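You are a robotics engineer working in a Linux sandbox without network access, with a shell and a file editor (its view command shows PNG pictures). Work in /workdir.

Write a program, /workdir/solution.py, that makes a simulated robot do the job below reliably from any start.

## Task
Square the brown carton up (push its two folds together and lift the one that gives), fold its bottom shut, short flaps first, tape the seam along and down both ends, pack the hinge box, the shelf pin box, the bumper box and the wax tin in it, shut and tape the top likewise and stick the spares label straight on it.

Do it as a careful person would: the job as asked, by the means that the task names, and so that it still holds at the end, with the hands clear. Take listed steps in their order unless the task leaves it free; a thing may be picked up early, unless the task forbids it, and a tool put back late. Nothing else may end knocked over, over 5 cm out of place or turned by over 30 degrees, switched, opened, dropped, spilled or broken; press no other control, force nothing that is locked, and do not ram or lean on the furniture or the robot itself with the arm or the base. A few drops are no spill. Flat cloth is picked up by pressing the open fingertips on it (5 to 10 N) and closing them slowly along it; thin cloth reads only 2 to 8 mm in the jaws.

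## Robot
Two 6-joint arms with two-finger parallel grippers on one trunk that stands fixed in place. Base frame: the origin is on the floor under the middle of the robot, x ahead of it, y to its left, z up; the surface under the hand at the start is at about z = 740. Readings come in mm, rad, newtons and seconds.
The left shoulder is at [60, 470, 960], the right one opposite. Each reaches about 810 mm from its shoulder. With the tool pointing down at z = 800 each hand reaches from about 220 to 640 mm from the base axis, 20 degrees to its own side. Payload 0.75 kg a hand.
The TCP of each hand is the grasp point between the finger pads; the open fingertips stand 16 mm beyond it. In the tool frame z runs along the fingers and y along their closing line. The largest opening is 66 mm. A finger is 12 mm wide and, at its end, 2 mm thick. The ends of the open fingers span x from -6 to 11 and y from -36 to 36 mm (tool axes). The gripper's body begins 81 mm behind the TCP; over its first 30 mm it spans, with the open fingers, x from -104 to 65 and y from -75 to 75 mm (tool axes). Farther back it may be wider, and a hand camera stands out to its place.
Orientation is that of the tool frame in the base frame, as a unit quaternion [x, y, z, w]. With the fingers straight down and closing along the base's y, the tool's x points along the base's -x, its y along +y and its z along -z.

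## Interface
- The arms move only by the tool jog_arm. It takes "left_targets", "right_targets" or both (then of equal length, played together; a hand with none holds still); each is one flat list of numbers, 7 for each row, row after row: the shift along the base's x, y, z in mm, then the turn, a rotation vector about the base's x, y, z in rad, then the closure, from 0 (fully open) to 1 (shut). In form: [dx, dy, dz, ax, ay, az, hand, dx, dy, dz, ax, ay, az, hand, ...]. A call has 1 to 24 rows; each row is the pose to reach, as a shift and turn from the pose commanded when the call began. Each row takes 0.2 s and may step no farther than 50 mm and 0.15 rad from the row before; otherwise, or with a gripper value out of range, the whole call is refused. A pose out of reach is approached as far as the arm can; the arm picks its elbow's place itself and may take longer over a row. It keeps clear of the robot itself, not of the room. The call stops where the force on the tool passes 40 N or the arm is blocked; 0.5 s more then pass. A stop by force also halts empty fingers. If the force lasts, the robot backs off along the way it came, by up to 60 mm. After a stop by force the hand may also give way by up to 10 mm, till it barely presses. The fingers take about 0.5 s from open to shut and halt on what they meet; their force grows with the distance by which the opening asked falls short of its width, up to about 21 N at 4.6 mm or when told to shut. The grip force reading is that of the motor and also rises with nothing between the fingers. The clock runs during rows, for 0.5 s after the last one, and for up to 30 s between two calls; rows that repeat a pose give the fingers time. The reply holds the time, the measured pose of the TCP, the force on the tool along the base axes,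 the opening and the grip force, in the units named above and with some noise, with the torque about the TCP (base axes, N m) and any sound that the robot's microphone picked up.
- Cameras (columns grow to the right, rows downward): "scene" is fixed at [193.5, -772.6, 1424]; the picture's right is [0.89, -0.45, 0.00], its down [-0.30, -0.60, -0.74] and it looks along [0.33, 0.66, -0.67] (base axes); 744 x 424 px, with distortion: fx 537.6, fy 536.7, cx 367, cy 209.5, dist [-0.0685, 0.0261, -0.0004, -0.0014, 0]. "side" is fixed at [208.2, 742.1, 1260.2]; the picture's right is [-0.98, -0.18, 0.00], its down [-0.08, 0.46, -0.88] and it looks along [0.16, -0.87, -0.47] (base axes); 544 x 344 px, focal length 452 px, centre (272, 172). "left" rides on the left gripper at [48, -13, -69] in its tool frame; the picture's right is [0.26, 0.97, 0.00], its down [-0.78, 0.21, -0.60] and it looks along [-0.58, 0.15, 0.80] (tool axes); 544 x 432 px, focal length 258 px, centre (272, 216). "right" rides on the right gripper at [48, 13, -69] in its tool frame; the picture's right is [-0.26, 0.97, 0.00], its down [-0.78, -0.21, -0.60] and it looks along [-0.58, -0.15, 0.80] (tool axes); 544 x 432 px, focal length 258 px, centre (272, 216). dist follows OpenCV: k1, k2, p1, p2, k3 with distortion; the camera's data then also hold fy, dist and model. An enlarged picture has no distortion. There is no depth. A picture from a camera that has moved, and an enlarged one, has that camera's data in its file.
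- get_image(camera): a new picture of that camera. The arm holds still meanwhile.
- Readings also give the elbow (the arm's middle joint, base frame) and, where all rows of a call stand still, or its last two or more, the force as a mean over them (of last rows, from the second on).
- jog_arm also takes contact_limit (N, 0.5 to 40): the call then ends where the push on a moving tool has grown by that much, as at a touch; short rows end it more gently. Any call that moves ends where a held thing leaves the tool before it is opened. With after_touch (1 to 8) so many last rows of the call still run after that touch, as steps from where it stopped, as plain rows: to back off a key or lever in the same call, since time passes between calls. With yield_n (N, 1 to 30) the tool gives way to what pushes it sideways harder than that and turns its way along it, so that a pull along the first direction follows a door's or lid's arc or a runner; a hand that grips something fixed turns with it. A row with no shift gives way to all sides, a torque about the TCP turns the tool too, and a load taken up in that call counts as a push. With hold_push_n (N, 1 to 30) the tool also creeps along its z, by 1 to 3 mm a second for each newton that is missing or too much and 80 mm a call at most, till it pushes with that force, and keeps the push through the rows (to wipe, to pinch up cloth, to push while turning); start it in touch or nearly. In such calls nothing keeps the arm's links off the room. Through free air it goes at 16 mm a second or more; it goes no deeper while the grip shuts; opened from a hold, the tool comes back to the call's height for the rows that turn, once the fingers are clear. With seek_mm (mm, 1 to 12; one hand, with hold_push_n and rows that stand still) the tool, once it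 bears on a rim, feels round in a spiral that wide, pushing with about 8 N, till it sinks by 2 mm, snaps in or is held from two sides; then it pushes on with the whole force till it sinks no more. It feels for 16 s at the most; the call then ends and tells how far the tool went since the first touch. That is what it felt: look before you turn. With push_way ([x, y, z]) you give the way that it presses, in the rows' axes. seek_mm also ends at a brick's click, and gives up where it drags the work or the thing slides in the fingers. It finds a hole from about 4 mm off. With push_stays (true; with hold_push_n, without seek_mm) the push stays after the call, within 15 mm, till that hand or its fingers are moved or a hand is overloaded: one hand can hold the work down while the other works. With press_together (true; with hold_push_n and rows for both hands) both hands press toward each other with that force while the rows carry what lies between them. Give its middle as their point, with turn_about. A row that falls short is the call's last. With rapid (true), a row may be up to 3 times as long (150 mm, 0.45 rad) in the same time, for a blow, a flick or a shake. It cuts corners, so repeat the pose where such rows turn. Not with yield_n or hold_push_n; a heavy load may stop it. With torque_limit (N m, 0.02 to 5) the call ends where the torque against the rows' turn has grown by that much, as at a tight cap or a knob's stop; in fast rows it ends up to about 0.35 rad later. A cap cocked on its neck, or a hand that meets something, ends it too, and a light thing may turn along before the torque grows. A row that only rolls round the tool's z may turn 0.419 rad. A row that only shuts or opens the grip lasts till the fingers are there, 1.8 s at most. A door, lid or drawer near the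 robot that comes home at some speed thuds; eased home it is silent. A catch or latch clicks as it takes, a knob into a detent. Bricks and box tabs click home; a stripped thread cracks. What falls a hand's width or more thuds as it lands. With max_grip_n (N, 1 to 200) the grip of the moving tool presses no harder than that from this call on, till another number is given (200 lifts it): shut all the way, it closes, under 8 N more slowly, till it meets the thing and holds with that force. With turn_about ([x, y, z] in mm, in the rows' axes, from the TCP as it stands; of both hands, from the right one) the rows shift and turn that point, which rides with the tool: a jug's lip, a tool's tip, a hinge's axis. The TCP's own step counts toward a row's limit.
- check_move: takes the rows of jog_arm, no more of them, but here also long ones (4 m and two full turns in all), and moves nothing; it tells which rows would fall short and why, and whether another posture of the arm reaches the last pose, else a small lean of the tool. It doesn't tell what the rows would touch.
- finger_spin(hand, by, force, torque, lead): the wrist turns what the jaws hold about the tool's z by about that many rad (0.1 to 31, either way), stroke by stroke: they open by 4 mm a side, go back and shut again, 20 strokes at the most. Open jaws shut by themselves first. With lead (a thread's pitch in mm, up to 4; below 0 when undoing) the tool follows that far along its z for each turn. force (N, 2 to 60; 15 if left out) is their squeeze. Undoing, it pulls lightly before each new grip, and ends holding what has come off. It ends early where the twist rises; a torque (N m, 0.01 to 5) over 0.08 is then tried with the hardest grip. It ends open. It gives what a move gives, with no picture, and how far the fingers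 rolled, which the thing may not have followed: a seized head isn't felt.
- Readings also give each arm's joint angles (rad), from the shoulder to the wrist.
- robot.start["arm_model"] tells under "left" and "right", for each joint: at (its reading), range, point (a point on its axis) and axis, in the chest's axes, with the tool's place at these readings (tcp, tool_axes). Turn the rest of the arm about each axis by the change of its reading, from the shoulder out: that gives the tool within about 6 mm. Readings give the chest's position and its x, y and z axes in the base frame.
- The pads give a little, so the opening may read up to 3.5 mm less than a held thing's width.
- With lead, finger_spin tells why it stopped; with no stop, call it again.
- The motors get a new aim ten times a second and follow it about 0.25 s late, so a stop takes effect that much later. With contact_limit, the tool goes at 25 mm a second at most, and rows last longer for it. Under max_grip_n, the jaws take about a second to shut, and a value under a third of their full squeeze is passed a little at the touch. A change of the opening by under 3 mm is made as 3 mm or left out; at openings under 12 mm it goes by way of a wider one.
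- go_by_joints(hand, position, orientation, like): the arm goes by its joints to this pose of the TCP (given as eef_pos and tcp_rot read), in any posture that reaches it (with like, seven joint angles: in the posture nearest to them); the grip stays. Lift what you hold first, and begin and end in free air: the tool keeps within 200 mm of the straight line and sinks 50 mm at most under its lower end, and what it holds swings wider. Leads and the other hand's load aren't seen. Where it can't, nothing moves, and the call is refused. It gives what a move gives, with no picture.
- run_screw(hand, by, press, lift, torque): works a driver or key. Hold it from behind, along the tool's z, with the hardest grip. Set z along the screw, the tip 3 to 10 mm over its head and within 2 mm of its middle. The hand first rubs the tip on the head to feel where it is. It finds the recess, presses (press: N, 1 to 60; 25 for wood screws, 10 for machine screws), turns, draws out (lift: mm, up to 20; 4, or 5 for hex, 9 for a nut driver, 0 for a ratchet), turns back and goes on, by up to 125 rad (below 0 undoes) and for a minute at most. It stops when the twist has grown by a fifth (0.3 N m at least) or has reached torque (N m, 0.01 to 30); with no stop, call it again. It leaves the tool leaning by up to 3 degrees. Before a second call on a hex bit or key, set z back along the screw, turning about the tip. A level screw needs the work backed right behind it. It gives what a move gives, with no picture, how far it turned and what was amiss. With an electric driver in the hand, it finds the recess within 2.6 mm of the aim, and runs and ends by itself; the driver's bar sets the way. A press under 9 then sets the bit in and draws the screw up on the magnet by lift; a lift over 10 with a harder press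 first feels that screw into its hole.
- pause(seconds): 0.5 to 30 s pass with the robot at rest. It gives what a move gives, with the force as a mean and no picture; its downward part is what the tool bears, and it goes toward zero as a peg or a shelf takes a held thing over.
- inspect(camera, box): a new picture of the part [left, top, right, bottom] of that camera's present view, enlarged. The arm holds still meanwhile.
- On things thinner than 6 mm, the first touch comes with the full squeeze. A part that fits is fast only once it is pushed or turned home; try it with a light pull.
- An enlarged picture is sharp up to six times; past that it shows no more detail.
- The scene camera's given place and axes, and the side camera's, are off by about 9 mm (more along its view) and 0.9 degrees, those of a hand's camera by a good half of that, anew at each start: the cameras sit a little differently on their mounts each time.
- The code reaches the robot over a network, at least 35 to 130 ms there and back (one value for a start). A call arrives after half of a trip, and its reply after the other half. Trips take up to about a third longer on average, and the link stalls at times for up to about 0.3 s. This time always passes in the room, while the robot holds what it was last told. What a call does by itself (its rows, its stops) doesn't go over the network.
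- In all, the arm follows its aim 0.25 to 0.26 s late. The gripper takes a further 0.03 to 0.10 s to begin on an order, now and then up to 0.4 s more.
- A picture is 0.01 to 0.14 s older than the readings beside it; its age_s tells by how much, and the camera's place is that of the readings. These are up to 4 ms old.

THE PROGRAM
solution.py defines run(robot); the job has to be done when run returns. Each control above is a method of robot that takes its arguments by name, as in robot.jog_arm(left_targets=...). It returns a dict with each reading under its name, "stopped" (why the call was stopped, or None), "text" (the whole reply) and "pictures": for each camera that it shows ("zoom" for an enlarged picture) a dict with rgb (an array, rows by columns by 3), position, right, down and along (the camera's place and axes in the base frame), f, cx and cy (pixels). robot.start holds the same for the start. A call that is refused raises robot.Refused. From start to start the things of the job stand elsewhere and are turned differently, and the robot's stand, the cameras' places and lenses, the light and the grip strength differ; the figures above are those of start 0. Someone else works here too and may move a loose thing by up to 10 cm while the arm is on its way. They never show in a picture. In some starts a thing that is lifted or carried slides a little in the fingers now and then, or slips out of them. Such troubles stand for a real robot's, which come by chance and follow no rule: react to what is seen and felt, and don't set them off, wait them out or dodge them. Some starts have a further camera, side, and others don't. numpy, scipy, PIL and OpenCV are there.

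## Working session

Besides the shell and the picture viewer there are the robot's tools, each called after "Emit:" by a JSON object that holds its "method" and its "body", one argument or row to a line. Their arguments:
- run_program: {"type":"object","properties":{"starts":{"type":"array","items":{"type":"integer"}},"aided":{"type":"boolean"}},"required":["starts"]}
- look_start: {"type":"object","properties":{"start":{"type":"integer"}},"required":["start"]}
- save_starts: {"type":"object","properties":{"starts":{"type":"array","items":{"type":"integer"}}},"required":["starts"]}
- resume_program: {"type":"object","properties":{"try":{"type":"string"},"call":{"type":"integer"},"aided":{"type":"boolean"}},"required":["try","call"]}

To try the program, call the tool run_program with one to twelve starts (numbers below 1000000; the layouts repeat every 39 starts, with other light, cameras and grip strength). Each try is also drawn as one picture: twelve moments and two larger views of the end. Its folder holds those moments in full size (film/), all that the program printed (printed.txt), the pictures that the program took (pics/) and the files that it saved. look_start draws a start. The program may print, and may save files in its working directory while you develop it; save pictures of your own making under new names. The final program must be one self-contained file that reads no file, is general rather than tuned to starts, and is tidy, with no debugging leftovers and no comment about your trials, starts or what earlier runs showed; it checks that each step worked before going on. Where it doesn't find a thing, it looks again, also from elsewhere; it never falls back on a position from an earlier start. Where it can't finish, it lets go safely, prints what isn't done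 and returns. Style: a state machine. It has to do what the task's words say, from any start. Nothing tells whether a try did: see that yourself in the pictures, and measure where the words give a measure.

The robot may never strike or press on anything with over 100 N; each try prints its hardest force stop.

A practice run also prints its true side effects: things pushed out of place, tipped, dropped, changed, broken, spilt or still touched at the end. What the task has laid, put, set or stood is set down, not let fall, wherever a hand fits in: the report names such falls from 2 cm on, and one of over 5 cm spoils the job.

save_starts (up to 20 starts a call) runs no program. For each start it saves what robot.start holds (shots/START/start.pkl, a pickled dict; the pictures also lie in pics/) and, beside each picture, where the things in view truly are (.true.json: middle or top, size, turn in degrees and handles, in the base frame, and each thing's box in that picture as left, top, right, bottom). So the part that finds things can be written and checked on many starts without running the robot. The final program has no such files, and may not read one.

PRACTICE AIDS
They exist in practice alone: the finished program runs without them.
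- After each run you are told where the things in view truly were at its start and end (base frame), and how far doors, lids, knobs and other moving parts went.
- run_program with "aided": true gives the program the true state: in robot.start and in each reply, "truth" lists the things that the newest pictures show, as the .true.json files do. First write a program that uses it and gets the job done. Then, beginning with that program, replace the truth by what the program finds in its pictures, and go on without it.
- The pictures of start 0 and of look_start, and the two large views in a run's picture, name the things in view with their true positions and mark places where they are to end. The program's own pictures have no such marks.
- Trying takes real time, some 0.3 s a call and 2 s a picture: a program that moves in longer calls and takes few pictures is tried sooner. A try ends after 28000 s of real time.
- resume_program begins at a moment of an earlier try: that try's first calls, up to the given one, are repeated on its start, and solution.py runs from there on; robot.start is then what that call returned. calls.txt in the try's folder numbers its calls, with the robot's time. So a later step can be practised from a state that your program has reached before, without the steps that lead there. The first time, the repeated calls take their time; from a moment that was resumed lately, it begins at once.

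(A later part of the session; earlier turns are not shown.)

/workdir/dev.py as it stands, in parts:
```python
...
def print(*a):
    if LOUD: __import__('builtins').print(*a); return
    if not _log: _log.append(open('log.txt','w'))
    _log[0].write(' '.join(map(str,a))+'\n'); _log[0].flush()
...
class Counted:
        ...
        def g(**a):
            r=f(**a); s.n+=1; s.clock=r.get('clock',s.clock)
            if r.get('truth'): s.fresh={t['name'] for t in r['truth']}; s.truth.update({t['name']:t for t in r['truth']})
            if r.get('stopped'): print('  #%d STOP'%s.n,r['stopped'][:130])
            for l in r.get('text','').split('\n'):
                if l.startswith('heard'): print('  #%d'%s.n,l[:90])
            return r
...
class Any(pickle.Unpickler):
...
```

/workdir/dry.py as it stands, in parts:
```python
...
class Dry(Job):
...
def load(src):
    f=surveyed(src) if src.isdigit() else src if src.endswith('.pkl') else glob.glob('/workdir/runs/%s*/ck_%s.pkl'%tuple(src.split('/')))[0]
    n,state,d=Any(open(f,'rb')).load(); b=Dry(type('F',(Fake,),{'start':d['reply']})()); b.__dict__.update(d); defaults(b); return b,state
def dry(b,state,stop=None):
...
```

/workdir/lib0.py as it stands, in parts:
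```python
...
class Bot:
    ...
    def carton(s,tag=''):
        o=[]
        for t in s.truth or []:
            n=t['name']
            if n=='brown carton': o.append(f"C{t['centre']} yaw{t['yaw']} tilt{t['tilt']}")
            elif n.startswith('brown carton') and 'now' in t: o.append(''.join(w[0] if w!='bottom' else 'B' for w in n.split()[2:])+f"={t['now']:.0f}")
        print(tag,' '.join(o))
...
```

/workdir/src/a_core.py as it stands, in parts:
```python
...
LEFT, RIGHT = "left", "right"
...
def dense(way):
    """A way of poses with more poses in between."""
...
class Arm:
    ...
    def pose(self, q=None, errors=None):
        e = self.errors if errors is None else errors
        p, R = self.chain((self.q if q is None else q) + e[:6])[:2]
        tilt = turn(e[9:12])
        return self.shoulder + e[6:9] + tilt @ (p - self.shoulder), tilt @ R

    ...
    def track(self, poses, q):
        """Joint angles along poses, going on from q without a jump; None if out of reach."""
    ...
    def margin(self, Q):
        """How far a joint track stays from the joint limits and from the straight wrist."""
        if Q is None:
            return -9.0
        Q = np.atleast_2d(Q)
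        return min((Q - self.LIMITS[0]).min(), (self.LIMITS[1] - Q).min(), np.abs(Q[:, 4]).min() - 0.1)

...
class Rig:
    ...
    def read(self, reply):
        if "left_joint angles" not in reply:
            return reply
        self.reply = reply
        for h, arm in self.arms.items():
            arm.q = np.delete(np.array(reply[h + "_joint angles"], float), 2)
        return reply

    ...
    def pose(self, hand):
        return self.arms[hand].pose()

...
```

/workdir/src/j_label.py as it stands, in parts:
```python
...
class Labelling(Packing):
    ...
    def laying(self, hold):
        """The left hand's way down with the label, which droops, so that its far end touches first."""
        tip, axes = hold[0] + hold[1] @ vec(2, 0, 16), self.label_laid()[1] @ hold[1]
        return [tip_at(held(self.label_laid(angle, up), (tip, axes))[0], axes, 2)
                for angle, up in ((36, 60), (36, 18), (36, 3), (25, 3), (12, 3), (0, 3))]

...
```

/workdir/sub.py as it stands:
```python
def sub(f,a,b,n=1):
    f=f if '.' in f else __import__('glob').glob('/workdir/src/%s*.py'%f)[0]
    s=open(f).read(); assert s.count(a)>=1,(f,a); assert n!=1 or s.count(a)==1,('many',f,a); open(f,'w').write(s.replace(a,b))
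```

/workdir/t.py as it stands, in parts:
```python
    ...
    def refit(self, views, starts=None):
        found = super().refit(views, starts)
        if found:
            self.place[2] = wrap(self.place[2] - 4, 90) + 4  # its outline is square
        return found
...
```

```bash
cd /workdir && cat dev.py e0.py mk.sh dry.py t2.py sub.py sm.py sh.sh tr.sh; ls runs | tail -20; nproc; free -g
```

```text
import pickle,time,os
np.set_printoptions(precision=1,suppress=True,linewidth=220)
_log=[]; _trace=[]
def print(*a):
    if LOUD: __import__('builtins').print(*a); return
    if not _log: _log.append(open('log.txt','w'))
    _log[0].write(' '.join(map(str,a))+'\n'); _log[0].flush()
LOUD=__name__=='solution' and 'dry' in ''.join(__import__('sys').argv[:1]) or __import__('sys').argv[:1]==['x']
class Counted:
    def __init__(s,robot,n): s.r,s.n,s.start,s.Refused,s.truth,s.fresh,s.clock=robot,n,robot.start,robot.Refused,{},set(),0
    def __getattr__(s,k):
        if k=='r' or k.startswith('__'): raise AttributeError(k)
        f=getattr(s.r,k)
        def g(**a):
            r=f(**a); s.n+=1; s.clock=r.get('clock',s.clock)
            if r.get('truth'): s.fresh={t['name'] for t in r['truth']}; s.truth.update({t['name']:t for t in r['truth']})
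            if r.get('stopped'): print('  #%d STOP'%s.n,r['stopped'][:130])
            for l in r.get('text','').split('\n'):
                if l.startswith('heard'): print('  #%d'%s.n,l[:90])
            return r
        return g
def part(b,n): return b.robot.truth.get('brown carton '+n)
def cstate(b):
    o=[]
    for n,t in sorted(b.robot.truth.items()):
        if n not in b.robot.fresh: continue
        if n=='brown carton' and t['tilt']%90>2 and t['tilt']%90<88: o.append('tilt%.0f'%t['tilt'])
        elif n.startswith('brown carton') and 'now' in t and (n.endswith('left wall') or abs(t['now'])>2.5 and 'flap' in n): o.append(''.join(w[0] if w!='bottom' else 'B' for w in n.split()[2:])+f"={t['now']:.0f}")
    try:
        l,r=vec(*part(b,'left wall')['centre']),vec(*part(b,'right wall')['centre'])
        if l[1]<r[1]: l,r=r,l
        o.insert(0,'c%s y%.1f'%(((l+r)/2).round().astype(int).tolist(),heading(l-r)-90))
    except TypeError: pass
    return ' '.join(o)
def pr(b,tag='',hs=HANDS,extra=''):
    print('  #%d'%b.robot.n,tag,*['%s%s F%s'%(h[0],(b.pose(h)[0]).round().astype(int).tolist(),b.force(h).round().astype(int).tolist()) for h in hs],cstate(b),extra)
TRUE={'tape gun':'red tape gun'}
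def compare(b,thing):
    t=b.robot.truth.get(TRUE.get(thing.name,thing.name))
    if thing.name=='flat carton' and 'brown carton' in b.robot.truth:
        t=dict(b.robot.truth['brown carton']); a=np.radians(t['yaw']); t['centre']=vec(*t['centre'])+85*vec(np.cos(a),np.sin(a),0)
    if t is None or thing.place is None: return '%s %s'%(thing.name,thing.place)
    return '%s %s err %s %.0f'%(thing.name.split()[0],thing.place.round().astype(int).tolist(),(thing.place[:2]-t['centre'][:2]).round(1),0 if len(thing.yaws)==1 else wrap(thing.place[2]-t['yaw'],90))
def unfold(b,views):
    "the right wall, top and left wall of a shut carton, rectified from each view"
    c=b.carton
    if c.lying or c.long.min()<75: return
    S=np.arange(-230,230.); X=np.arange(-95,95.); p,R=c.pose()
    g=np.dstack(np.broadcast_arrays(X[:,None],np.clip(S,-123.8,123.8)[None],52.5-np.maximum(abs(S)-123.8,0)[None]))
    print('   taped',''.join('.#'[int(k)] for k in c.taped(views)))
    im=np.vstack([v.from_above(v.rgb,p+g@R.T) for v in views]); im[:5,10::20]=255
    cv2.imwrite('top_%d.png'%b.robot.n,im[...,::-1])
def dump(name,views,*rest):
    views=[copy.copy(v) for v in views]
    for v in views: v.shares,v.known,v.lit=None,{},None
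    pickle.dump((views,*rest),open(name,'wb'))
class Dev(Job):
    VERBOSE=(); now=''; SPLIT={}
    def read(s,reply):
        r=super().read(reply)
        if hasattr(s.robot,'n') and 'left_opening' in reply and not LOUD:
            if not _trace: _trace.append(open('trace.txt','w'))
            I=lambda v:','.join(str(int(round(x))) for x in v); o=[]
            for h in getattr(s,'moved',HANDS):
                p,R=s.pose(h); t=getattr(s,'target',{}).get(h)
                o.append('%s[%s]%s F[%s] o%.0f'%(h[0],I(p),'' if t is None else ' e[%s]'%I(p-s.arms[h].pose(t)[0]),I(s.force(h)),s.opening(h)))
            T=s.robot.truth; name=s.carrying[1].name if getattr(s,'carrying',0) else 'red tape gun' if getattr(s,'gun',0) and s.gun.hold is not None else 'spares label' if 'label' in s.now else getattr(s,'watch','')
            _trace[0].write('#%d %s %s %s %s\n'%(s.robot.n,s.now,' '.join(o),cstate(s),'%s%s[%s] y%.0f t%.0f'%('' if name in s.robot.fresh else '~',name[:5],I(T[name]['centre']),T[name].get('yaw',0),T[name].get('tilt',0)) if name in T else '')); _trace[0].flush()
        return r
    def follow(s,tracks,*a,**k):
        s.target={h:Q[-1] for h,Q in tracks.items()}; s.tracks=tracks
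        try: return super().follow(tracks,*a,**k)
        finally: s.target=s.tracks={}
    def play(s,commands,**k):
        s.moved=list(commands); n=len(next(iter(commands.values()))); step=s.SPLIT.get(s.now,n)
        if step>=n: return super().play(commands,**k)
        T=getattr(s,'tracks',{})
        for i in range(0,n,step):
            s.target={h:Q[min(i+step,len(Q))-1] for h,Q in T.items()}; super().play({h:Q[i:i+step] for h,Q in commands.items()},**k)
    def see_carton(s,*a,**k):
        c0=copy.copy(s.carton),s.former; look=s.look; s.look=lambda *a,**k:(setattr(s,'last',look(*a,**k)) or s.last)
        try: v=super().see_carton(*a,**k); unfold(s,v); return v
        finally:
            del s.look; dump('see_%d.pkl'%s.robot.n,s.last,c0,s.table,cstate(s))
            c=s.carton; print('  #%d seen'%s.robot.n,c.place,'sh %.0f'%c.shear,c.short.round(),c.long.round(),np.round(getattr(s,'marks',0),2).tolist(),'| true',cstate(s))
    def pack(s):
        g=s.unpacked()[0]
        try: return super().pack()
        finally:
            if g in s.packed: print('  packed',compare(s,g),s.robot.truth[g.name]['centre'],s.robot.truth[g.name].get('tilt'))
    def stick_label(s):
        try: return super().stick_label()
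        finally: print('  label in hand',getattr(s.label,'debug',0),s.robot.truth.get('spares label'))
    def confirm(s,thing,view,*a):
        s.watch=TRUE.get(thing.name,thing.name); r=super().confirm(thing,view,*a); print('  #%d confirm'%s.robot.n,r,compare(s,thing)); return r
    def check_gun(s):
        v=s.view; s.view=lambda h:(s.kept.append(v(h)) or s.kept[-1]); s.kept=[]
        try: super().check_gun()
        finally:
            del s.view; t=s.robot.truth.get('red tape gun')
            if t and s.kept:
                p,R=held(s.pose(RIGHT),inverse(s.gun.hand())); print('  #%d hold'%s.robot.n,s.gun.hold,'centre err',p+R@vec(0,0,29)-t['centre'],'tilt %.0f/%.0f yaw %.0f/%.0f'%(np.degrees(np.arccos(R[2,2])),t['tilt'],heading(R[:,0]),t['yaw']))
                pickle.dump((s.kept[-1],t,s.gun.hold),open('gun_%d.pkl'%s.robot.n,'wb'))
            s.kept=[]
    def move(s,ways,*a,**k):
        r=super().move(ways,*a,**k)
        if s.now in s.VERBOSE: pr(s,'',list(ways))
        return r
class Any(pickle.Unpickler):
    def find_class(s,m,n): return globals()[n] if m in('<run_path>','solution') else type(n,(),{}) if m=='__main__' else super().find_class(m,n)
def register():
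    import sys,types
    sys.modules.setdefault(__name__,types.ModuleType(__name__)).__dict__.update(globals())
def defaults(b):
    register()
    f=Job(type('R',(),{'start':b.reply})())
    for k,v in f.__dict__.items(): b.__dict__.setdefault(k,v)
    for n in ('carton','gun','feeder'):
        for k,v in getattr(f,n).__dict__.items(): getattr(b,n).__dict__.setdefault(k,v)
def start(robot,ck=None):
    if ck:
        import glob
        n,state,d=Any(open(glob.glob('/workdir/runs/%s*/ck_%s.pkl'%ck)[0],'rb')).load()
        b=Dev.__new__(Dev); b.__dict__.update(d); b.robot=Counted(robot,n); b.progress=None; defaults(b); b.read(robot.start)
        if robot.start.get('truth'): b.robot.truth={t['name']:t for t in robot.start['truth']}
        return b,getattr(b,state)
    register(); b=Dev(Counted(robot,0)); return b,b.calibrate
def save(b,state):
    d={k:v for k,v in b.__dict__.items() if k not in('robot','last') and not callable(v)}; d['reply']={k:v for k,v in d['reply'].items() if k!='pictures'}
    pickle.dump((b.robot.n,state.__name__,d),open('ck_%d.pkl'%b.robot.n,'wb'))
def drive(b,state,stop=(),most=110,catch=True):
    while state and (most:=most-1)>=0:
        b.now=state.__name__
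        if b.now not in('calibrate','survey'): save(b,state)
        print('== #%d t=%.0f cpu %.0f %s'%(b.robot.n,b.robot.clock,time.process_time(),b.now))
        if b.now in stop: break
        if b.now=='lay_out': print('  ',' | '.join(compare(b,t) for t in b.things if t is not b.carton),'front',b.table.front)
        state=b.step(state) if catch else state()
        if max(b.failures.values(),default=0)>=b.MOST_FAILURES: b.give_up(); break
        if b.now=='lay_out': print('   station',b.station,'bench',b.bench)
def surveyed(robot):
    "skip the calibration on a start that has one on file"
    import glob
    for f in glob.glob('/workdir/v/sv*.pkl'):
        n,state,d=Any(open(f,'rb')).load()
        if np.abs(vec(*d['reply']['left_joint angles'])-robot.start['left_joint angles']).max()<.01 and np.abs(vec(*d['reply']['right_joint angles'])-robot.start['right_joint angles']).max()<.01:
            b=Dev.__new__(Dev); b.__dict__.update(d); b.robot=Counted(robot,0); b.read(robot.start); b.now=''; defaults(b)
            for a in b.arms.values(): b.rebase(a)
            b.park(*HANDS); return b,b.lay_out
def true_gun(b):
    "true roller place in the true carton's frame, slant and cant"
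    from scipy.optimize import least_squares
    t=b.robot.truth['red tape gun']; c=vec(*t['centre']); h=vec(*t['handles'][0])-c
    p0,R0=held(b.pose(RIGHT),inverse(b.gun.hand()))
    def res(r):
        R=turn(r)@R0
        return [*(R@vec(-86.5,-18,0)*0+R@HV-h),(np.degrees(np.arccos(R[2,2]))-t['tilt'])*1.5,*(r*2)]
    R=turn(least_squares(res,ZERO).x)@R0
    C,yaw=true_carton(b); Y=rz(yaw); Rc=Y.T@R
    return (c+R@(Gun.ROLLER-vec(0,0,29))-C)@Y-52.5*EZ,np.degrees(np.arctan2(Rc[1,0],-Rc[2,0])),np.degrees(np.arcsin(Rc[2,2])),np.degrees(np.arcsin(Rc[1,2]))
HV=vec(-94,-18,0)
def true_carton(b):
    "true centre and yaw of a standing carton from the parts in view"
    T=b.robot.truth; best=None
    for p,q,o in (('',' back wall',0),(' left wall',' right wall',90),(' front bottom flap',' back bottom flap',0),(' front top flap',' back top flap',0),(' left bottom flap',' right bottom flap',90)):
        p,q='brown carton'+p,'brown carton'+q
        if p in T and q in T and (best is None or not best[0]) and abs(T[p].get('now',0)-T[q].get('now',0))*('flap' in p)<4:
            u,w=vec(*T[p]['centre']),vec(*T[q]['centre']); f=p in b.robot.fresh and q in b.robot.fresh
            if best is None or f: best=f,(u+w)/2,wrap(heading(u-w)-o,180)
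    if best is None: return b.carton.pose()[0],b.carton.place[2]
    best[1][2]=b.carton.pose()[0][2]
    return best[1:]
def prg(b,tag=''):
    p,R=held(b.pose(RIGHT),inverse(b.gun.hand())); c,Y=b.carton.pose(); tr,s,cant,toe=true_gun(b)
    print('  #%d'%b.robot.n,tag,'est',((p+R@Gun.ROLLER-c)@Y-52.5*EZ).round(),'true',tr.round(),'s%.0f c%.0f t%.0f'%(s,cant,toe),'F',b.force(RIGHT).round(),b.force(LEFT).round()[2],true_carton(b)[0][:2],'%.1f'%true_carton(b)[1])
def run(robot):
    b,s=start(robot)
    drive(b,s,most=95)
    print('END failures',dict(+b.failures))
#!/bin/bash
cat src/*.py dev.py e.py > solution.py; date +%T
# dry.py SOURCE [first] [stop]: run the states with ideal kinematics and no pictures. SOURCE: cal set number or run/ck
import sys,glob,pickle,time
__name__='solution'
import types; M=sys.modules['solution']=types.ModuleType('solution')
exec('\n'.join(open(f).read() for f in sorted(glob.glob('/workdir/src/*.py'))+['/workdir/dev.py']),M.__dict__); globals().update({k:v for k,v in M.__dict__.items() if not k.startswith('__')})
class Fake:
    n=0; clock=0; truth={}; fresh=set()
class Dry(Job):
    quiet=False; width=None
    def follow(s,tracks,forces=None,free=True,rest=1,**o):
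        for h,Q in tracks.items():
            a=s.arms[h]; m=min((np.array(Q)-a.LIMITS[0]).min(),(a.LIMITS[1]-np.array(Q)).min())
            if m<0.03 and not s.quiet: print('     margin',h,round(m,2),Q[-1])
            a.q=np.array(Q[-1]); a.goal=a.command=a.q
        s.robot.clock+=.2*len(Q)+.7; s.robot.n+=1
    def play(s,*a,**k): s.robot.clock+=1
    def wait(s,t): s.robot.clock+=t
    def view(s,h): s.robot.clock+=3; return None
    def opening(s,h): return 66*(1-s.arms[h].grip)
    def short_angle(s,h): return 170
    def check_gun(s):
        s.arms[RIGHT].grip=2/3; Gun.refit_hold=lambda *a:True; super().check_gun()
    def grip(s,c,**k): super().grip({h:2/3 if s.now=='fetch_gun' and v==1 else v for h,v in c.items()},**k)
    def has(s,h,g): return True
    def has_gun(s): return True
    def confirm(s,t,v,*a): return True
    def heard(s,x): return 1
    def see_carton(s,*a):
        s.former=None; return super().see_carton(*a)
    def lay_tape(s):
        r=super().lay_tape(); s.laid[:10]=True; return r
    def spin(s):
        r=super().spin(); s.laid=s.laid[::-1] if s.carton.place[2]==0 else s.laid; return r
    def fold_long(s):
        s.laid=np.zeros(18,bool); Carton.taped=lambda c,v,e=1:s.laid.copy(); return super().fold_long()
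    def plan_standing(s,*a):
        r=super().plan_standing(*a)
        if s.now=='stand' and (r[0]<.5 or not s.quiet): print('     stand %.2f'%r[0],s.carton.place.round(),s.station)
        return r
    def plan_packing(s,g,e,p):
        r=super().plan_packing(g,e,p)
        if s.now=='pack' and r[0]>.05 and (r[0]<.5 or not s.quiet or max(x[0] for x in e)<.5): print('     pack %s %.2f'%(g.name,r[0]),np.round([x[0] for x in e][:5],2).tolist(),'pitch %.0f'%np.degrees(np.arccos(-r[1][1][2,2])))
        return r
    def choose(s,options,way_of,boxes=(),grip=None):
        import inspect; who=inspect.stack()[1].function
        o,q=super().choose(options,way_of,boxes,grip); m=[round(float(s.rate(h,w,boxes,grip)[0]),2) for h,w in way_of(o).items()]
        if min(m)<.5 or not s.quiet and who!='look': print('     %s %s %s'%(who,str(o)[:50].replace('\n',''),m))
        return o,q
    def plan_squaring(s,*a):
        r=super().plan_squaring(*a)
        if s.now!='lay_out' and r[1]: print('     square %.2f'%r[0],r[1][2:])
        return r
    def transfer(s,h,g,places):
        p=g.place; r=super().transfer(h,g,places)
        if not s.quiet or not r: print('     transfer',h,g.name,p.round(),'->',g.place.round() if r else 'NO',len(places))
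        return r
def surveyed(s):
    f=f'/workdir/v/sv{s}.pkl'
    if not glob.glob(f):
        D,T,S=pickle.load(open(f'/workdir/runs/080_start{s}/cal.pkl','rb'))
        Fake.start=S; b=Dry(Fake())
        for h,q,c in D: b.arms[h].q=q; b.views.append(View(b.arms[h],c,66))
        b.points=calibrate(b.views)
        for h,arm in b.arms.items(): arm.table_tone=table_tone([v for v in b.views if v.arm is arm]); arm.q=arm.goal=arm.command=b.PARK
        b.survey(); b.robot.truth={t['name']:t for t in T}
        print(' | '.join(compare(b,t) for t in b.things if t is not b.carton),b.table.front)
        pickle.dump((0,'lay_out',{k:v for k,v in b.__dict__.items() if k!='robot'}),open(f,'wb'))
    return f
def load(src):
    f=surveyed(src) if src.isdigit() else src if src.endswith('.pkl') else glob.glob('/workdir/runs/%s*/ck_%s.pkl'%tuple(src.split('/')))[0]
    n,state,d=Any(open(f,'rb')).load(); b=Dry(type('F',(Fake,),{'start':d['reply']})()); b.__dict__.update(d); defaults(b); return b,state
def dry(b,state,stop=None):
    Thing.refit=lambda s,v,st=None:(st and setattr(s,'place',st[0])) or True; Carton.refit=lambda s,*a,**k:True; Carton.taped=lambda *a:np.zeros(18,bool); Label.refit_hold=lambda *a:True
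    state=getattr(b,state)
    while state and state.__name__!=stop:
        b.now=state.__name__; t=time.time()
        if not b.quiet: print('  ',b.now,'t=%.0f'%b.robot.clock)
        state=state()
        if b.now=='lay_out': print('     flat',b.flat.place.round(),'move',(b.bench-b.flat.place).round(),'station',b.station.round())
        if time.time()-t>6: print('     cpu %s %.0f'%(b.now,time.time()-t))
if sys.argv[0].endswith('dry.py'):
    args=[a for a in sys.argv[1:] if a!='-q']; Dry.quiet='-q' in sys.argv
    for src in args[0].split(','):
        b,state=load(src); print('=====',src)
        try: dry(b,state,args[1] if len(args)>1 else None)
        except Failure as f: print('   FAIL in',b.now,f)
import sys; sys.argv=['x']; exec(open('/workdir/dry.py').read())
b,s=load('110_start42/438'); b.now='pack'; g=b.goods[0]
mark,hold,twist,q=b.plan_packing(g,b.entries(g),g.place); print(mark,hold[0],hold[1].round(2),twist,g.place)
arm=b.arms[RIGHT]; way=[*b.approach(g,hold),*b.ascent(g,hold),*b.descent(g,hold,twist)]
Q=arm.track(dense(way),q); arm.carried=(g.bulk[0].points(25) - hold[0]) @ hold[1]
np.set_printoptions(precision=2)
for x,c in list(zip(Q,b.clearance(RIGHT,Q,b.obstacles(g),0.1)))[8::2]: print(arm.pose(x)[0].round(),x,round(c))
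def sub(f,a,b,n=1):
    f=f if '.' in f else __import__('glob').glob('/workdir/src/%s*.py'%f)[0]
    s=open(f).read(); assert s.count(a)>=1,(f,a); assert n!=1 or s.count(a)==1,('many',f,a); open(f,'w').write(s.replace(a,b))
# sm.py RUN: one paragraph for each start
import sys,glob,re
for d in sorted(glob.glob('/workdir/runs/%s_start*'%sys.argv[1]),key=lambda d:int(d.split('start')[1])):
    L=open((glob.glob(d+'/log.txt')+[d+'/printed.txt'])[0]).read().split('\n'); seq=[];odd=[];n=0
    for l in L:
        m=re.match(r'== #(\d+) t=(\d+) cpu \d+ (\w+)',l)
        if m:
            n=m[1]
            if m[3] not in('assess','calibrate','survey','lay_out','lay_tape','return_gun'): seq.append(m[3])
        elif l and not l.startswith(' '): odd.append('#%s %s'%(n,l[:110]))
        elif 'STOP' in l or 'confirm False' in l or re.search('heard(?!: (rip|snap)(, rip|, snap)*$)',l): odd.append(l.strip()[:80])
    s=' '.join(seq)
    for a,b in (('fold_short fold_long fetch_gun','SHUT'),('hold_seam fetch_gun','T'),('spin spin','SS'),('pack relay pack','rP'),('drag crack square stand','UP'),('fetch_label stick_label finish','L')): s=s.replace(a,b)
    print(d.split('_')[-1],'#'+str(n),s[:330]); print('    '+'\n    '.join(odd[:int(sys.argv[2]) if len(sys.argv)>2 else 7]))
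#!/bin/bash
# sh.sh RUN START FROM TO [WIDTH]
f=/workdir/runs/$1_start$2/log.txt; [ -f $f ] || f=/workdir/runs/$1_start$2/printed.txt
awk -v a=$3 -v b=$4 '{ if (match($0,/#[0-9]+/)) n=substr($0,RSTART+1,RLENGTH-1)+0; if (n>=a && n<=b) print }' $f | grep -v "heard: rip\|assess$" | sed 's/ t=[0-9]* cpu [0-9]*//; s/(the readings.*//' | cut -c1-${5:-150}
#!/bin/bash
# tr.sh RUN START FROM TO [WIDTH]
awk -v a=$3 -v b=$4 '{ n=substr($1,2)+0; if (n>=a && n<=b) print }' /workdir/runs/$1_start$2*/trace.txt | cut -c1-${5:-170}
108_start31
108_start7
109_start17
110_start40
110_start41
110_start42
110_start43
110_start44
110_start45
110_start47
110_start49
110_start50
110_start51
110_start52
110_start56
111_start47
112_start47
113_start47
114_start47
115_start50
2
               total        used        free      shared  buff/cache   available
Mem:               3           0           3           0           0           3
Swap:              0           0           0
```

```bash
cd /workdir && python3 - <<'E'
from sub import sub
sub('dry.py',"quiet=False; width=None","quiet=False; width=None; laid=np.zeros(18,bool)")
E
(timeout 500 python3 dry.py 0,7,17 -q > v/d1.txt 2>&1 &) ; timeout 500 python3 dry.py 1,9,31 -q > v/d2.txt 2>&1; sleep 20; cat v/d1.txt v/d2.txt | cut -c1-160
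```

```text
===== 0
     flat [ 463. -180.    0.] move [0. 0. 0.] station [ 383. -150.]
     square 0.67 (-25, 30, 1, (0, 25))
     square 0.65 (8, 30, 1, (0, 25))
     pack shelf pin box 0.95 [0.5, 0.44, 0.5, 0.44, 0.48] pitch 17
The carton is packed, taped and labelled; the label is 0 degrees off the seam.
===== 7
     flat [ 399. -187.    9.] move [0. 0. 0.] station [ 379. -150.]
     square 0.98 (-10, 0, 1, (0, 25))
     square 0.96 (-10, 0, 1, (0, 25))
     pack shelf pin box 0.95 [0.5, 0.44, 0.5, 0.44, 0.48] pitch 17
The carton is packed, taped and labelled; the label is 0 degrees off the seam.
===== 17
     flat [ 387. -220.  -23.] move [ 0. 15. 15.] station [ 350. -150.]
     square 0.97 (-10, 0, 1, (0, 25))
     square 0.96 (-10, 0, 1, (0, 25))
     pack shelf pin box 0.96 [0.5, 0.44, 0.5, 0.44, 0.48] pitch 0
The carton is packed, taped and labelled; the label is 0 degrees off the seam.
===== 1
     flat [ 361. -284.   -0.] move [0. 0. 0.] station [ 350. -150.]
     square 0.97 (-10, 30, 1, (0, 25))
     square 0.96 (-10, 30, 1, (0, 25))
     pack shelf pin box 0.94 [0.48, 0.45, 0.48, 0.45, 0.49] pitch 30
The carton is packed, taped and labelled; the label is 0 degrees off the seam.
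===== 9
     flat [ 371. -140.   -2.] move [0. 0. 0.] station [ 350. -150.]
     square 0.96 (-10, 0, 1, (0, 25))
     square 0.96 (-10, 0, 1, (0, 25))
     pack shelf pin box 0.91 [0.5, 0.44, 0.5, 0.44, 0.48] pitch 0
The carton is packed, taped and labelled; the label is 0 degrees off the seam.
===== 31
     flat [ 485. -316.   -3.] move [-105.   30.    0.] station [ 350. -150.]
     square 0.97 (-10, 0, 1, (0, 25))
     square 0.96 (-10, 0, 1, (0, 25))
     pack shelf pin box 0.96 [0.5, 0.44, 0.5, 0.44, 0.48] pitch 0
The carton is packed, taped and labelled; the label is 0 degrees off the seam.
```

```bash
cd /workdir && for s in 40 41 42 43 44 45 47 49 50 51 52 56; do echo $s $(grep -o "== #[0-9]* t=[0-9]* cpu [0-9]* roll" runs/110_start$s/log.txt runs/110_start$s/printed.txt 2>/dev/null | grep -o "#[0-9]*" | tr '\n' ' '); done
```

```text
40 #370 #374 #378 #382 #386 #390
41 #280
42 #383
43 #279
44
45 #286
47
49
50 #247
51 #573
52 #249
56 #319
```

```bash
cd /workdir && for c in 40/370 41/280 42/383 50/247 52/249 51/573 56/319 43/279; do ls runs/110_start${c%/*}/ck_${c#*/}.pkl >/dev/null; done; cat > t3.py <<'E'
import sys; A=sys.argv[1:]; sys.argv=['x']; exec(open('/workdir/dry.py').read())
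Dry.quiet=False
for c in A:
    b,s=load('110_start'+c); print('=====',c,s,b.carton.place,b.station,'front',b.table.front,'feeder',b.feeder.place,'gun',b.gun.place)
    t=time.time()
    try: dry(b,'roll','flare')
    except Failure as f: print('   FAIL in',b.now,f)
E
(timeout 550 python3 t3.py 40/370 41/280 42/383 50/247 > v/d1.txt 2>&1 &); timeout 550 python3 t3.py 52/249 51/573 56/319 43/279 > v/d2.txt 2>&1; sleep 15; cat v/d1.txt v/d2.txt | grep -v "assess" | cut -c1-170
```

```text
===== 40/370 recover [ 350.5 -151.5    0. ] [ 350. -150.] front 189.0 feeder [533.9  42.5  -6. ] gun [ 456.  -633.6    7.4]
   roll t=0
     roll (79, -50, array([ 410. , -151.5,    0. ]), 45) [0.95, 0.92]
   stand t=38
     stand 0.68 [ 410. -152.    0.] [ 350. -155.]
===== 41/280 roll [ 386.  -148.     1.5] [ 385. -150.] front 277.0 feeder [665.2 165.4 -26.6] gun [ 515.8 -483.8  -10.5]
   roll t=0
     roll (79, -30, array([ 460., -148.,    0.]), 45) [0.95, 0.92]
   stand t=34
     stand 0.91 [ 460. -148.    0.] [ 385. -155.]
===== 42/383 roll [ 346.  -152.     0.5] [ 350. -150.] front 217.0 feeder [565.9  68.2 -12. ] gun [ 477.8 -591.8   72.8]
   roll t=0
     roll (79, -30, array([ 410., -102.,    0.]), 45) [0.95, 0.92]
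   stand t=38
     stand 0.68 [ 410. -102.    0.] [ 350. -155.]
===== 50/247 roll [ 340.5 -152.     0.5] [ 350. -150.] front 217.0 feeder [613.9 167.7  36. ] gun [ 494.6 -413.4   -4.9]
   roll t=0
     roll (79, -30, array([ 435., -102.,    0.]), 45) [0.95, 0.92]
   stand t=38
     stand 0.68 [ 435. -102.    0.] [ 350. -155.]
===== 52/249 roll [ 346.  -149.    -0.2] [ 350. -150.] front 221.0 feeder [617.8 189.5  -5.6] gun [ 475.4 -420.6   25.5]
   roll t=0
     roll (79, -50, array([ 460., -149.,    0.]), 45) [0.95, 0.86]
   stand t=33
     stand 0.92 [ 460. -149.    0.] [ 350. -155.]
===== 51/573 roll [ 382.5 -145.5   -0.8] [ 379. -150.] front 269.0 feeder [631.1 145.2  -3. ] gun [ 476.8 -528.3   10.2]
   roll t=0
     roll (79, -30, array([ 460. , -145.5,    0. ]), 45) [0.95, 0.92]
   stand t=38
     stand 0.91 [ 460. -146.    0.] [ 379. -155.]
===== 56/319 roll [ 351. -151.   -1.] [ 350. -150.] front 214.0 feeder [638.8 122.9 -63. ] gun [ 455.4 -507.6    6. ]
   roll t=0
     roll (79, -30, array([ 460., -151.,    0.]), 45) [0.95, 0.92]
   stand t=38
     stand 0.91 [ 460. -151.    0.] [ 350. -155.]
===== 43/279 roll [ 380.5 -148.5   -2. ] [ 379. -150.] front 269.0 feeder [666.2  90.5 -12.4] gun [ 500.1 -548.7   10.8]
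   roll t=0
     roll (79, -30, array([ 460. , -148.5,    0. ]), 45) [0.95, 0.92]
   stand t=38
     stand 0.91 [ 460. -148.    0.] [ 379. -155.]
```

```bash
cd /workdir && cat t1.py; cat > t4.py <<'E'
import sys; A=sys.argv[1:]; sys.argv=['x']; exec(open('/workdir/dry.py').read())
import re
for st in A:
    for f in sorted(glob.glob('/workdir/runs/110_start%s/see_*.pkl'%st),key=lambda f:int(re.findall(r'\d+',f)[-1])):
        views,(c,former),table,true=Any(open(f,'rb')).load()
        if c.lying or c.long[0]>30 or c.short.min()<85: continue
        c.gains=[]; t=time.time(); q=c.refit(views,table)
        print(st,f.split('_')[-1][:-4],len(views),'%.2f'%q,c.short,c.long.round(),[g.astype(int).tolist() for g in c.gains],true[-70:],'%.1fs'%(time.time()-t))
E
(timeout 550 python3 t4.py 49 40 41 42 > v/d1.txt 2>&1 &); timeout 550 python3 t4.py 43 45 51 56 > v/d2.txt 2>&1; sleep 15; cat v/d1.txt v/d2.txt | cut -c1-200
```

```text
import sys; args=sys.argv[1:]; sys.argv=['x']; exec(open('/workdir/dry.py').read())
rows=[]
for f in args:
    views,(c,former),table,truth=Any(open(glob.glob('runs/%s*/see_%s.pkl'%tuple(f.split('/')))[0],'rb')).load()
    m=c.refit(views,table); print(f,c.place.round(),c.shear,c.long,m,truth)
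    row=[]
    for v in views:
        im=v.rgb.copy()
        for o in v.outlines([b.points() for b in c.boxes()]): cv2.polylines(im,[o],True,(0,255,255),1,shift=4)
        e=v.evidence(*c.COLOURS)*v.paint([table.top]); row+=[im,np.dstack([(e*127+128).astype(np.uint8)]*3)]
    rows.append(np.hstack(row+row*(len(row)==2)))
im=np.vstack(rows); cv2.imwrite('v/a.png',cv2.resize(im,None,fx=.75,fy=.75,interpolation=cv2.INTER_AREA)[...,::-1])
49 187 2 0.87 [90.  0.] [-17. -17.] [[130, 150, 0], [2481, 1348, 0]] c[355, -108, 876] y57.9 lw=60 0.8s
49 203 2 0.93 [30.  0.] [1. 1.] [[1064, 1064, 0], [2226, 1424, 98]] c[355, -147, 876] y25.3 lw=65 0.7s
49 215 2 0.93 [0. 0.] [-1. -1.] [[1070, 1070, 0], [1760, 1318, 0]] c[342, -150, 876] y3.5 lw=86 0.7s
40 143 2 0.91 [90. 90.] [-0. -0.] [[-703, -320, 0], [-2513, -1167, 0]] c[352, -147, 876] y1.4 lBf=93 lw=88 rBf=93 0.7s
41 148 2 0.94 [90. 90.] [-4. -4.] [[-1290, -1282, 0], [-2467, -1750, 0]] c[379, -154, 876] y1.4 lBf=94 lw=88 rBf=93 0.6s
41 477 2 0.84 [90. 90.] [-44. -44.] [[-3079, -1814, 0], [-2999, -1714, 0]] 376, -160, 792] y2.6 btf=-48 ftf=-49 lBf=90 ltf=92 lw=88 rBf=90 rtf=93 0.5s
41 481 2 0.84 [90. 90.] [-44. -44.] [[-3026, -1818, 0], [-3006, -1712, 0]] 376, -160, 792] y2.6 btf=-48 ftf=-49 lBf=90 ltf=92 lw=88 rBf=90 rtf=93 0.5s
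42 207 2 0.94 [90. 90.] [1. 1.] [[-195, 0, 0], [-1856, -909, 0]] c[350, -145, 876] y1.2 lBf=93 lw=89 rBf=93 0.7s
43 141 2 0.95 [90. 90.] [1. 1.] [[-981, -960, 0], [-1444, -1100, 0]] c[382, -146, 876] y-0.5 lBf=91 lw=88 rBf=91 0.6s
43 469 2 0.83 [90. 90.] [-44. -44.] [[-3142, -2151, 0], [-2117, -1289, 0]] 377, -154, 792] y3.3 btf=-47 ftf=-47 lBf=90 ltf=92 lw=92 rBf=90 rtf=93 0.5s
45 136 2 0.92 [90. 90.] [2. 2.] [[-841, -761, 0], [-2316, -1745, 0]] c[350, -136, 876] y-0.5 lBf=93 lw=90 rBf=94 0.6s
45 145 2 0.92 [90. 90.] [2. 2.] [[-946, -786, 0], [-2228, -1668, 0]] c[350, -150, 876] y-0.7 lBf=93 lw=90 rBf=94 0.6s
45 482 2 0.77 [90. 90.] [-36. -36.] [[-2744, -1839, 0], [-3487, -2073, 0]] 352, -160, 792] y0.9 btf=-47 ftf=-48 lBf=90 ltf=92 lw=92 rBf=90 rtf=93 0.6s
51 146 2 0.95 [90. 90.] [0. 0.] [[-1273, -1273, 0], [-1661, -1363, 0]] c[376, -144, 876] y0.7 lBf=93 lw=90 rBf=93 0.6s
51 760 2 0.82 [90. 90.] [-42. -42.] [[-2972, -1819, 0], [-2563, -1484, 0]] 376, -150, 792] y2.8 btf=-48 ftf=-49 lBf=90 ltf=92 lw=91 rBf=90 rtf=93 0.5s
56 123 2 0.91 [90. 90.] [1. 1.] [[-1579, -1534, 0], [-1877, -1676, 0]] c[352, -147, 876] y0.7 lBf=92 lw=90 rBf=91 0.7s
56 558 2 0.82 [90. 90.] [-43. -43.] [[-3251, -1995, 0], [-2878, -1667, 0]] 353, -156, 792] y3.8 btf=-48 ftf=-45 lBf=90 ltf=93 lw=92 rBf=90 rtf=93 0.6s
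```

```bash
cd /workdir && python3 - <<'E'
from sub import sub
sub('c_',"            self.gains = [*getattr(self, 'gains', [])[-1:], np.round(gains)]\n","")
E
tail -22 runs/110_start45/log.txt runs/110_start45/printed.txt 2>/dev/null| cut -c1-330
```

```text
(no output)
```

```bash
cd /workdir && ls runs/110_start45 | head -30 | tr '\n' ' '; tail -n 22 runs/110_start45/printed.txt | cut -c1-330
```

```text
calls.txt ck_106.pkl ck_109.pkl ck_122.pkl ck_125.pkl ck_133.pkl ck_136.pkl ck_142.pkl ck_145.pkl ck_158.pkl ck_168.pkl ck_200.pkl ck_209.pkl ck_213.pkl ck_218.pkl ck_221.pkl ck_228.pkl ck_231.pkl ck_234.pkl ck_244.pkl ck_273.pkl ck_282.pkl ck_286.pkl ck_297.pkl ck_302.pkl ck_313.pkl ck_316.pkl ck_322.pkl ck_325.pkl ck_338.pkl == #691 t=1336 cpu 77 recover
== #691 t=1336 cpu 77 stick_label
  label in hand (array([-2. , -6. ,  5. , 37.5]), np.float64(0.9554736394785712)) {'name': 'spares label', 'centre': [308.0, -160.0, 943.0], 'size': [76.0, 114.0, 0.0], 'yaw': 177.0, 'tilt': 36, 'foot_top_z': [906.0, 981.0]}
stick_label: the left arm cannot reach [ 324. -117.  969.]
== #691 t=1336 cpu 77 recover
== #691 t=1336 cpu 77 stick_label
  label in hand (array([-2. , -6. ,  5. , 37.5]), np.float64(0.9554736394785712)) {'name': 'spares label', 'centre': [308.0, -160.0, 943.0], 'size': [76.0, 114.0, 0.0], 'yaw': 177.0, 'tilt': 36, 'foot_top_z': [906.0, 981.0]}
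stick_label: the left arm cannot reach [ 324. -117.  969.]
== #691 t=1336 cpu 77 recover
== #691 t=1336 cpu 77 stick_label
  label in hand (array([-2. , -6. ,  5. , 37.5]), np.float64(0.9554736394785712)) {'name': 'spares label', 'centre': [308.0, -160.0, 943.0], 'size': [76.0, 114.0, 0.0], 'yaw': 177.0, 'tilt': 36, 'foot_top_z': [906.0, 981.0]}
stick_label: the left arm cannot reach [ 324. -117.  969.]
== #691 t=1336 cpu 77 recover
== #691 t=1336 cpu 77 stick_label
  label in hand (array([-2. , -6. ,  5. , 37.5]), np.float64(0.9554736394785712)) {'name': 'spares label', 'centre': [308.0, -160.0, 943.0], 'size': [76.0, 114.0, 0.0], 'yaw': 177.0, 'tilt': 36, 'foot_top_z': [906.0, 981.0]}
stick_label: the left arm cannot reach [ 324. -117.  969.]
== #691 t=1336 cpu 77 recover
== #691 t=1336 cpu 77 stick_label
  label in hand (array([-2. , -6. ,  5. , 37.5]), np.float64(0.9554736394785712)) {'name': 'spares label', 'centre': [308.0, -160.0, 943.0], 'size': [76.0, 114.0, 0.0], 'yaw': 177.0, 'tilt': 36, 'foot_top_z': [906.0, 981.0]}
stick_label: the left arm cannot reach [ 324. -117.  969.]
Not done: sticking the label on
END failures {'stick_label': 6}
```

View /workdir/start0/pics/000_scene.png

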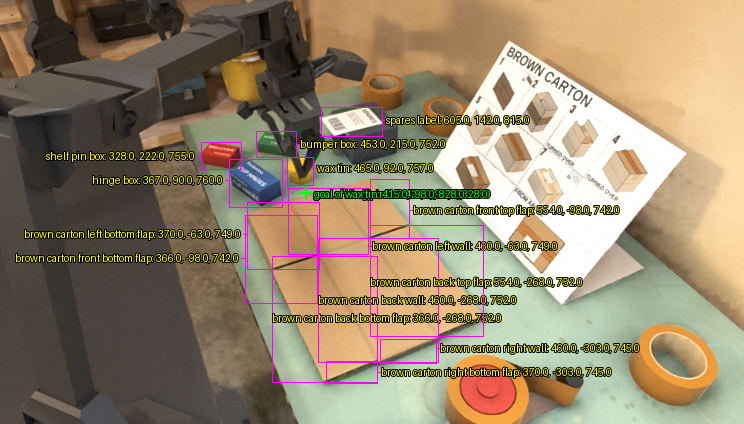

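```bash
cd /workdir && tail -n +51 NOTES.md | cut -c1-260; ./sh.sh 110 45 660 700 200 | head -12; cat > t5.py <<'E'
import sys; A=sys.argv[1:]; sys.argv=['x']; exec(open('/workdir/dry.py').read())
np.set_printoptions(precision=2)
for c in ('45','41','43','51','56'):
    fs=sorted(glob.glob('runs/110_start%s/ck_*.pkl'%c),key=lambda f:int(f.split('_')[-1][:-4]))
    for f in fs:
        n,state,d=Any(open(f,'rb')).load()
        if state=='stick_label':
            b,s=load(f); arm=b.arms[LEFT]; print(c,n,b.carton.place,'label',b.label.place,'q',arm.q)
            Q=arm.track(dense([arm.pose(),*b.laying(b.label.hold)]),arm.q); print('   ',arm.margin(Q),Q[-1],Q[-6], 'z axis',b.laying(b.label.hold)[-1][1][:,2])
            break
E
python3 t5.py
```

```text
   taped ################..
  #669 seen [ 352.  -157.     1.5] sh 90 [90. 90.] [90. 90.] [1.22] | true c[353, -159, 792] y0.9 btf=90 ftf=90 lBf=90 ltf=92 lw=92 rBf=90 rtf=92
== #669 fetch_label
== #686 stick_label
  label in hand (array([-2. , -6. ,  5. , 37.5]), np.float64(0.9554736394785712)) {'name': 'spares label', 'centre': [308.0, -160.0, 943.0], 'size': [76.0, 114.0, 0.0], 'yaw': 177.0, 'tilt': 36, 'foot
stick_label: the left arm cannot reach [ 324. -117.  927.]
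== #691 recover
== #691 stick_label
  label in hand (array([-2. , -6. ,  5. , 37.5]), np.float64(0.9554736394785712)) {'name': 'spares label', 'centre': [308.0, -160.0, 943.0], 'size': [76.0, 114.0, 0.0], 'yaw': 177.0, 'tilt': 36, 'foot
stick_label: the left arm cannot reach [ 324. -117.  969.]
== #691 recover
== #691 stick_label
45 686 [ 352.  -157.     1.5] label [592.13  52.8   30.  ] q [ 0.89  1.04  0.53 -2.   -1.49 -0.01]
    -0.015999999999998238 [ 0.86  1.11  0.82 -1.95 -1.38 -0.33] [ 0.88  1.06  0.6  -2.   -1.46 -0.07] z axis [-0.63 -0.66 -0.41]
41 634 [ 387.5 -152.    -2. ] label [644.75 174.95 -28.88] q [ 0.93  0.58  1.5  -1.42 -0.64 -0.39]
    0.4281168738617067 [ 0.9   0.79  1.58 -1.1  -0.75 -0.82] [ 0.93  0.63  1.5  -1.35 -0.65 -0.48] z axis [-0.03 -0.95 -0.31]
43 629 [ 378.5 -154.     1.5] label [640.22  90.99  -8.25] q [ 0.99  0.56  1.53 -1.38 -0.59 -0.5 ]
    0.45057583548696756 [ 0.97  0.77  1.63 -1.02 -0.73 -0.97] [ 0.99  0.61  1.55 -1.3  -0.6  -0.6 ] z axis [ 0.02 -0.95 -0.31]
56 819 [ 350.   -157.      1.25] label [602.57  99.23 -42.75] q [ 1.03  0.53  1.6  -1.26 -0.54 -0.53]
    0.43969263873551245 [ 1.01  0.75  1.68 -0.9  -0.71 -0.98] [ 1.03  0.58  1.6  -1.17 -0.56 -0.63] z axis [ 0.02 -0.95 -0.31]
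```

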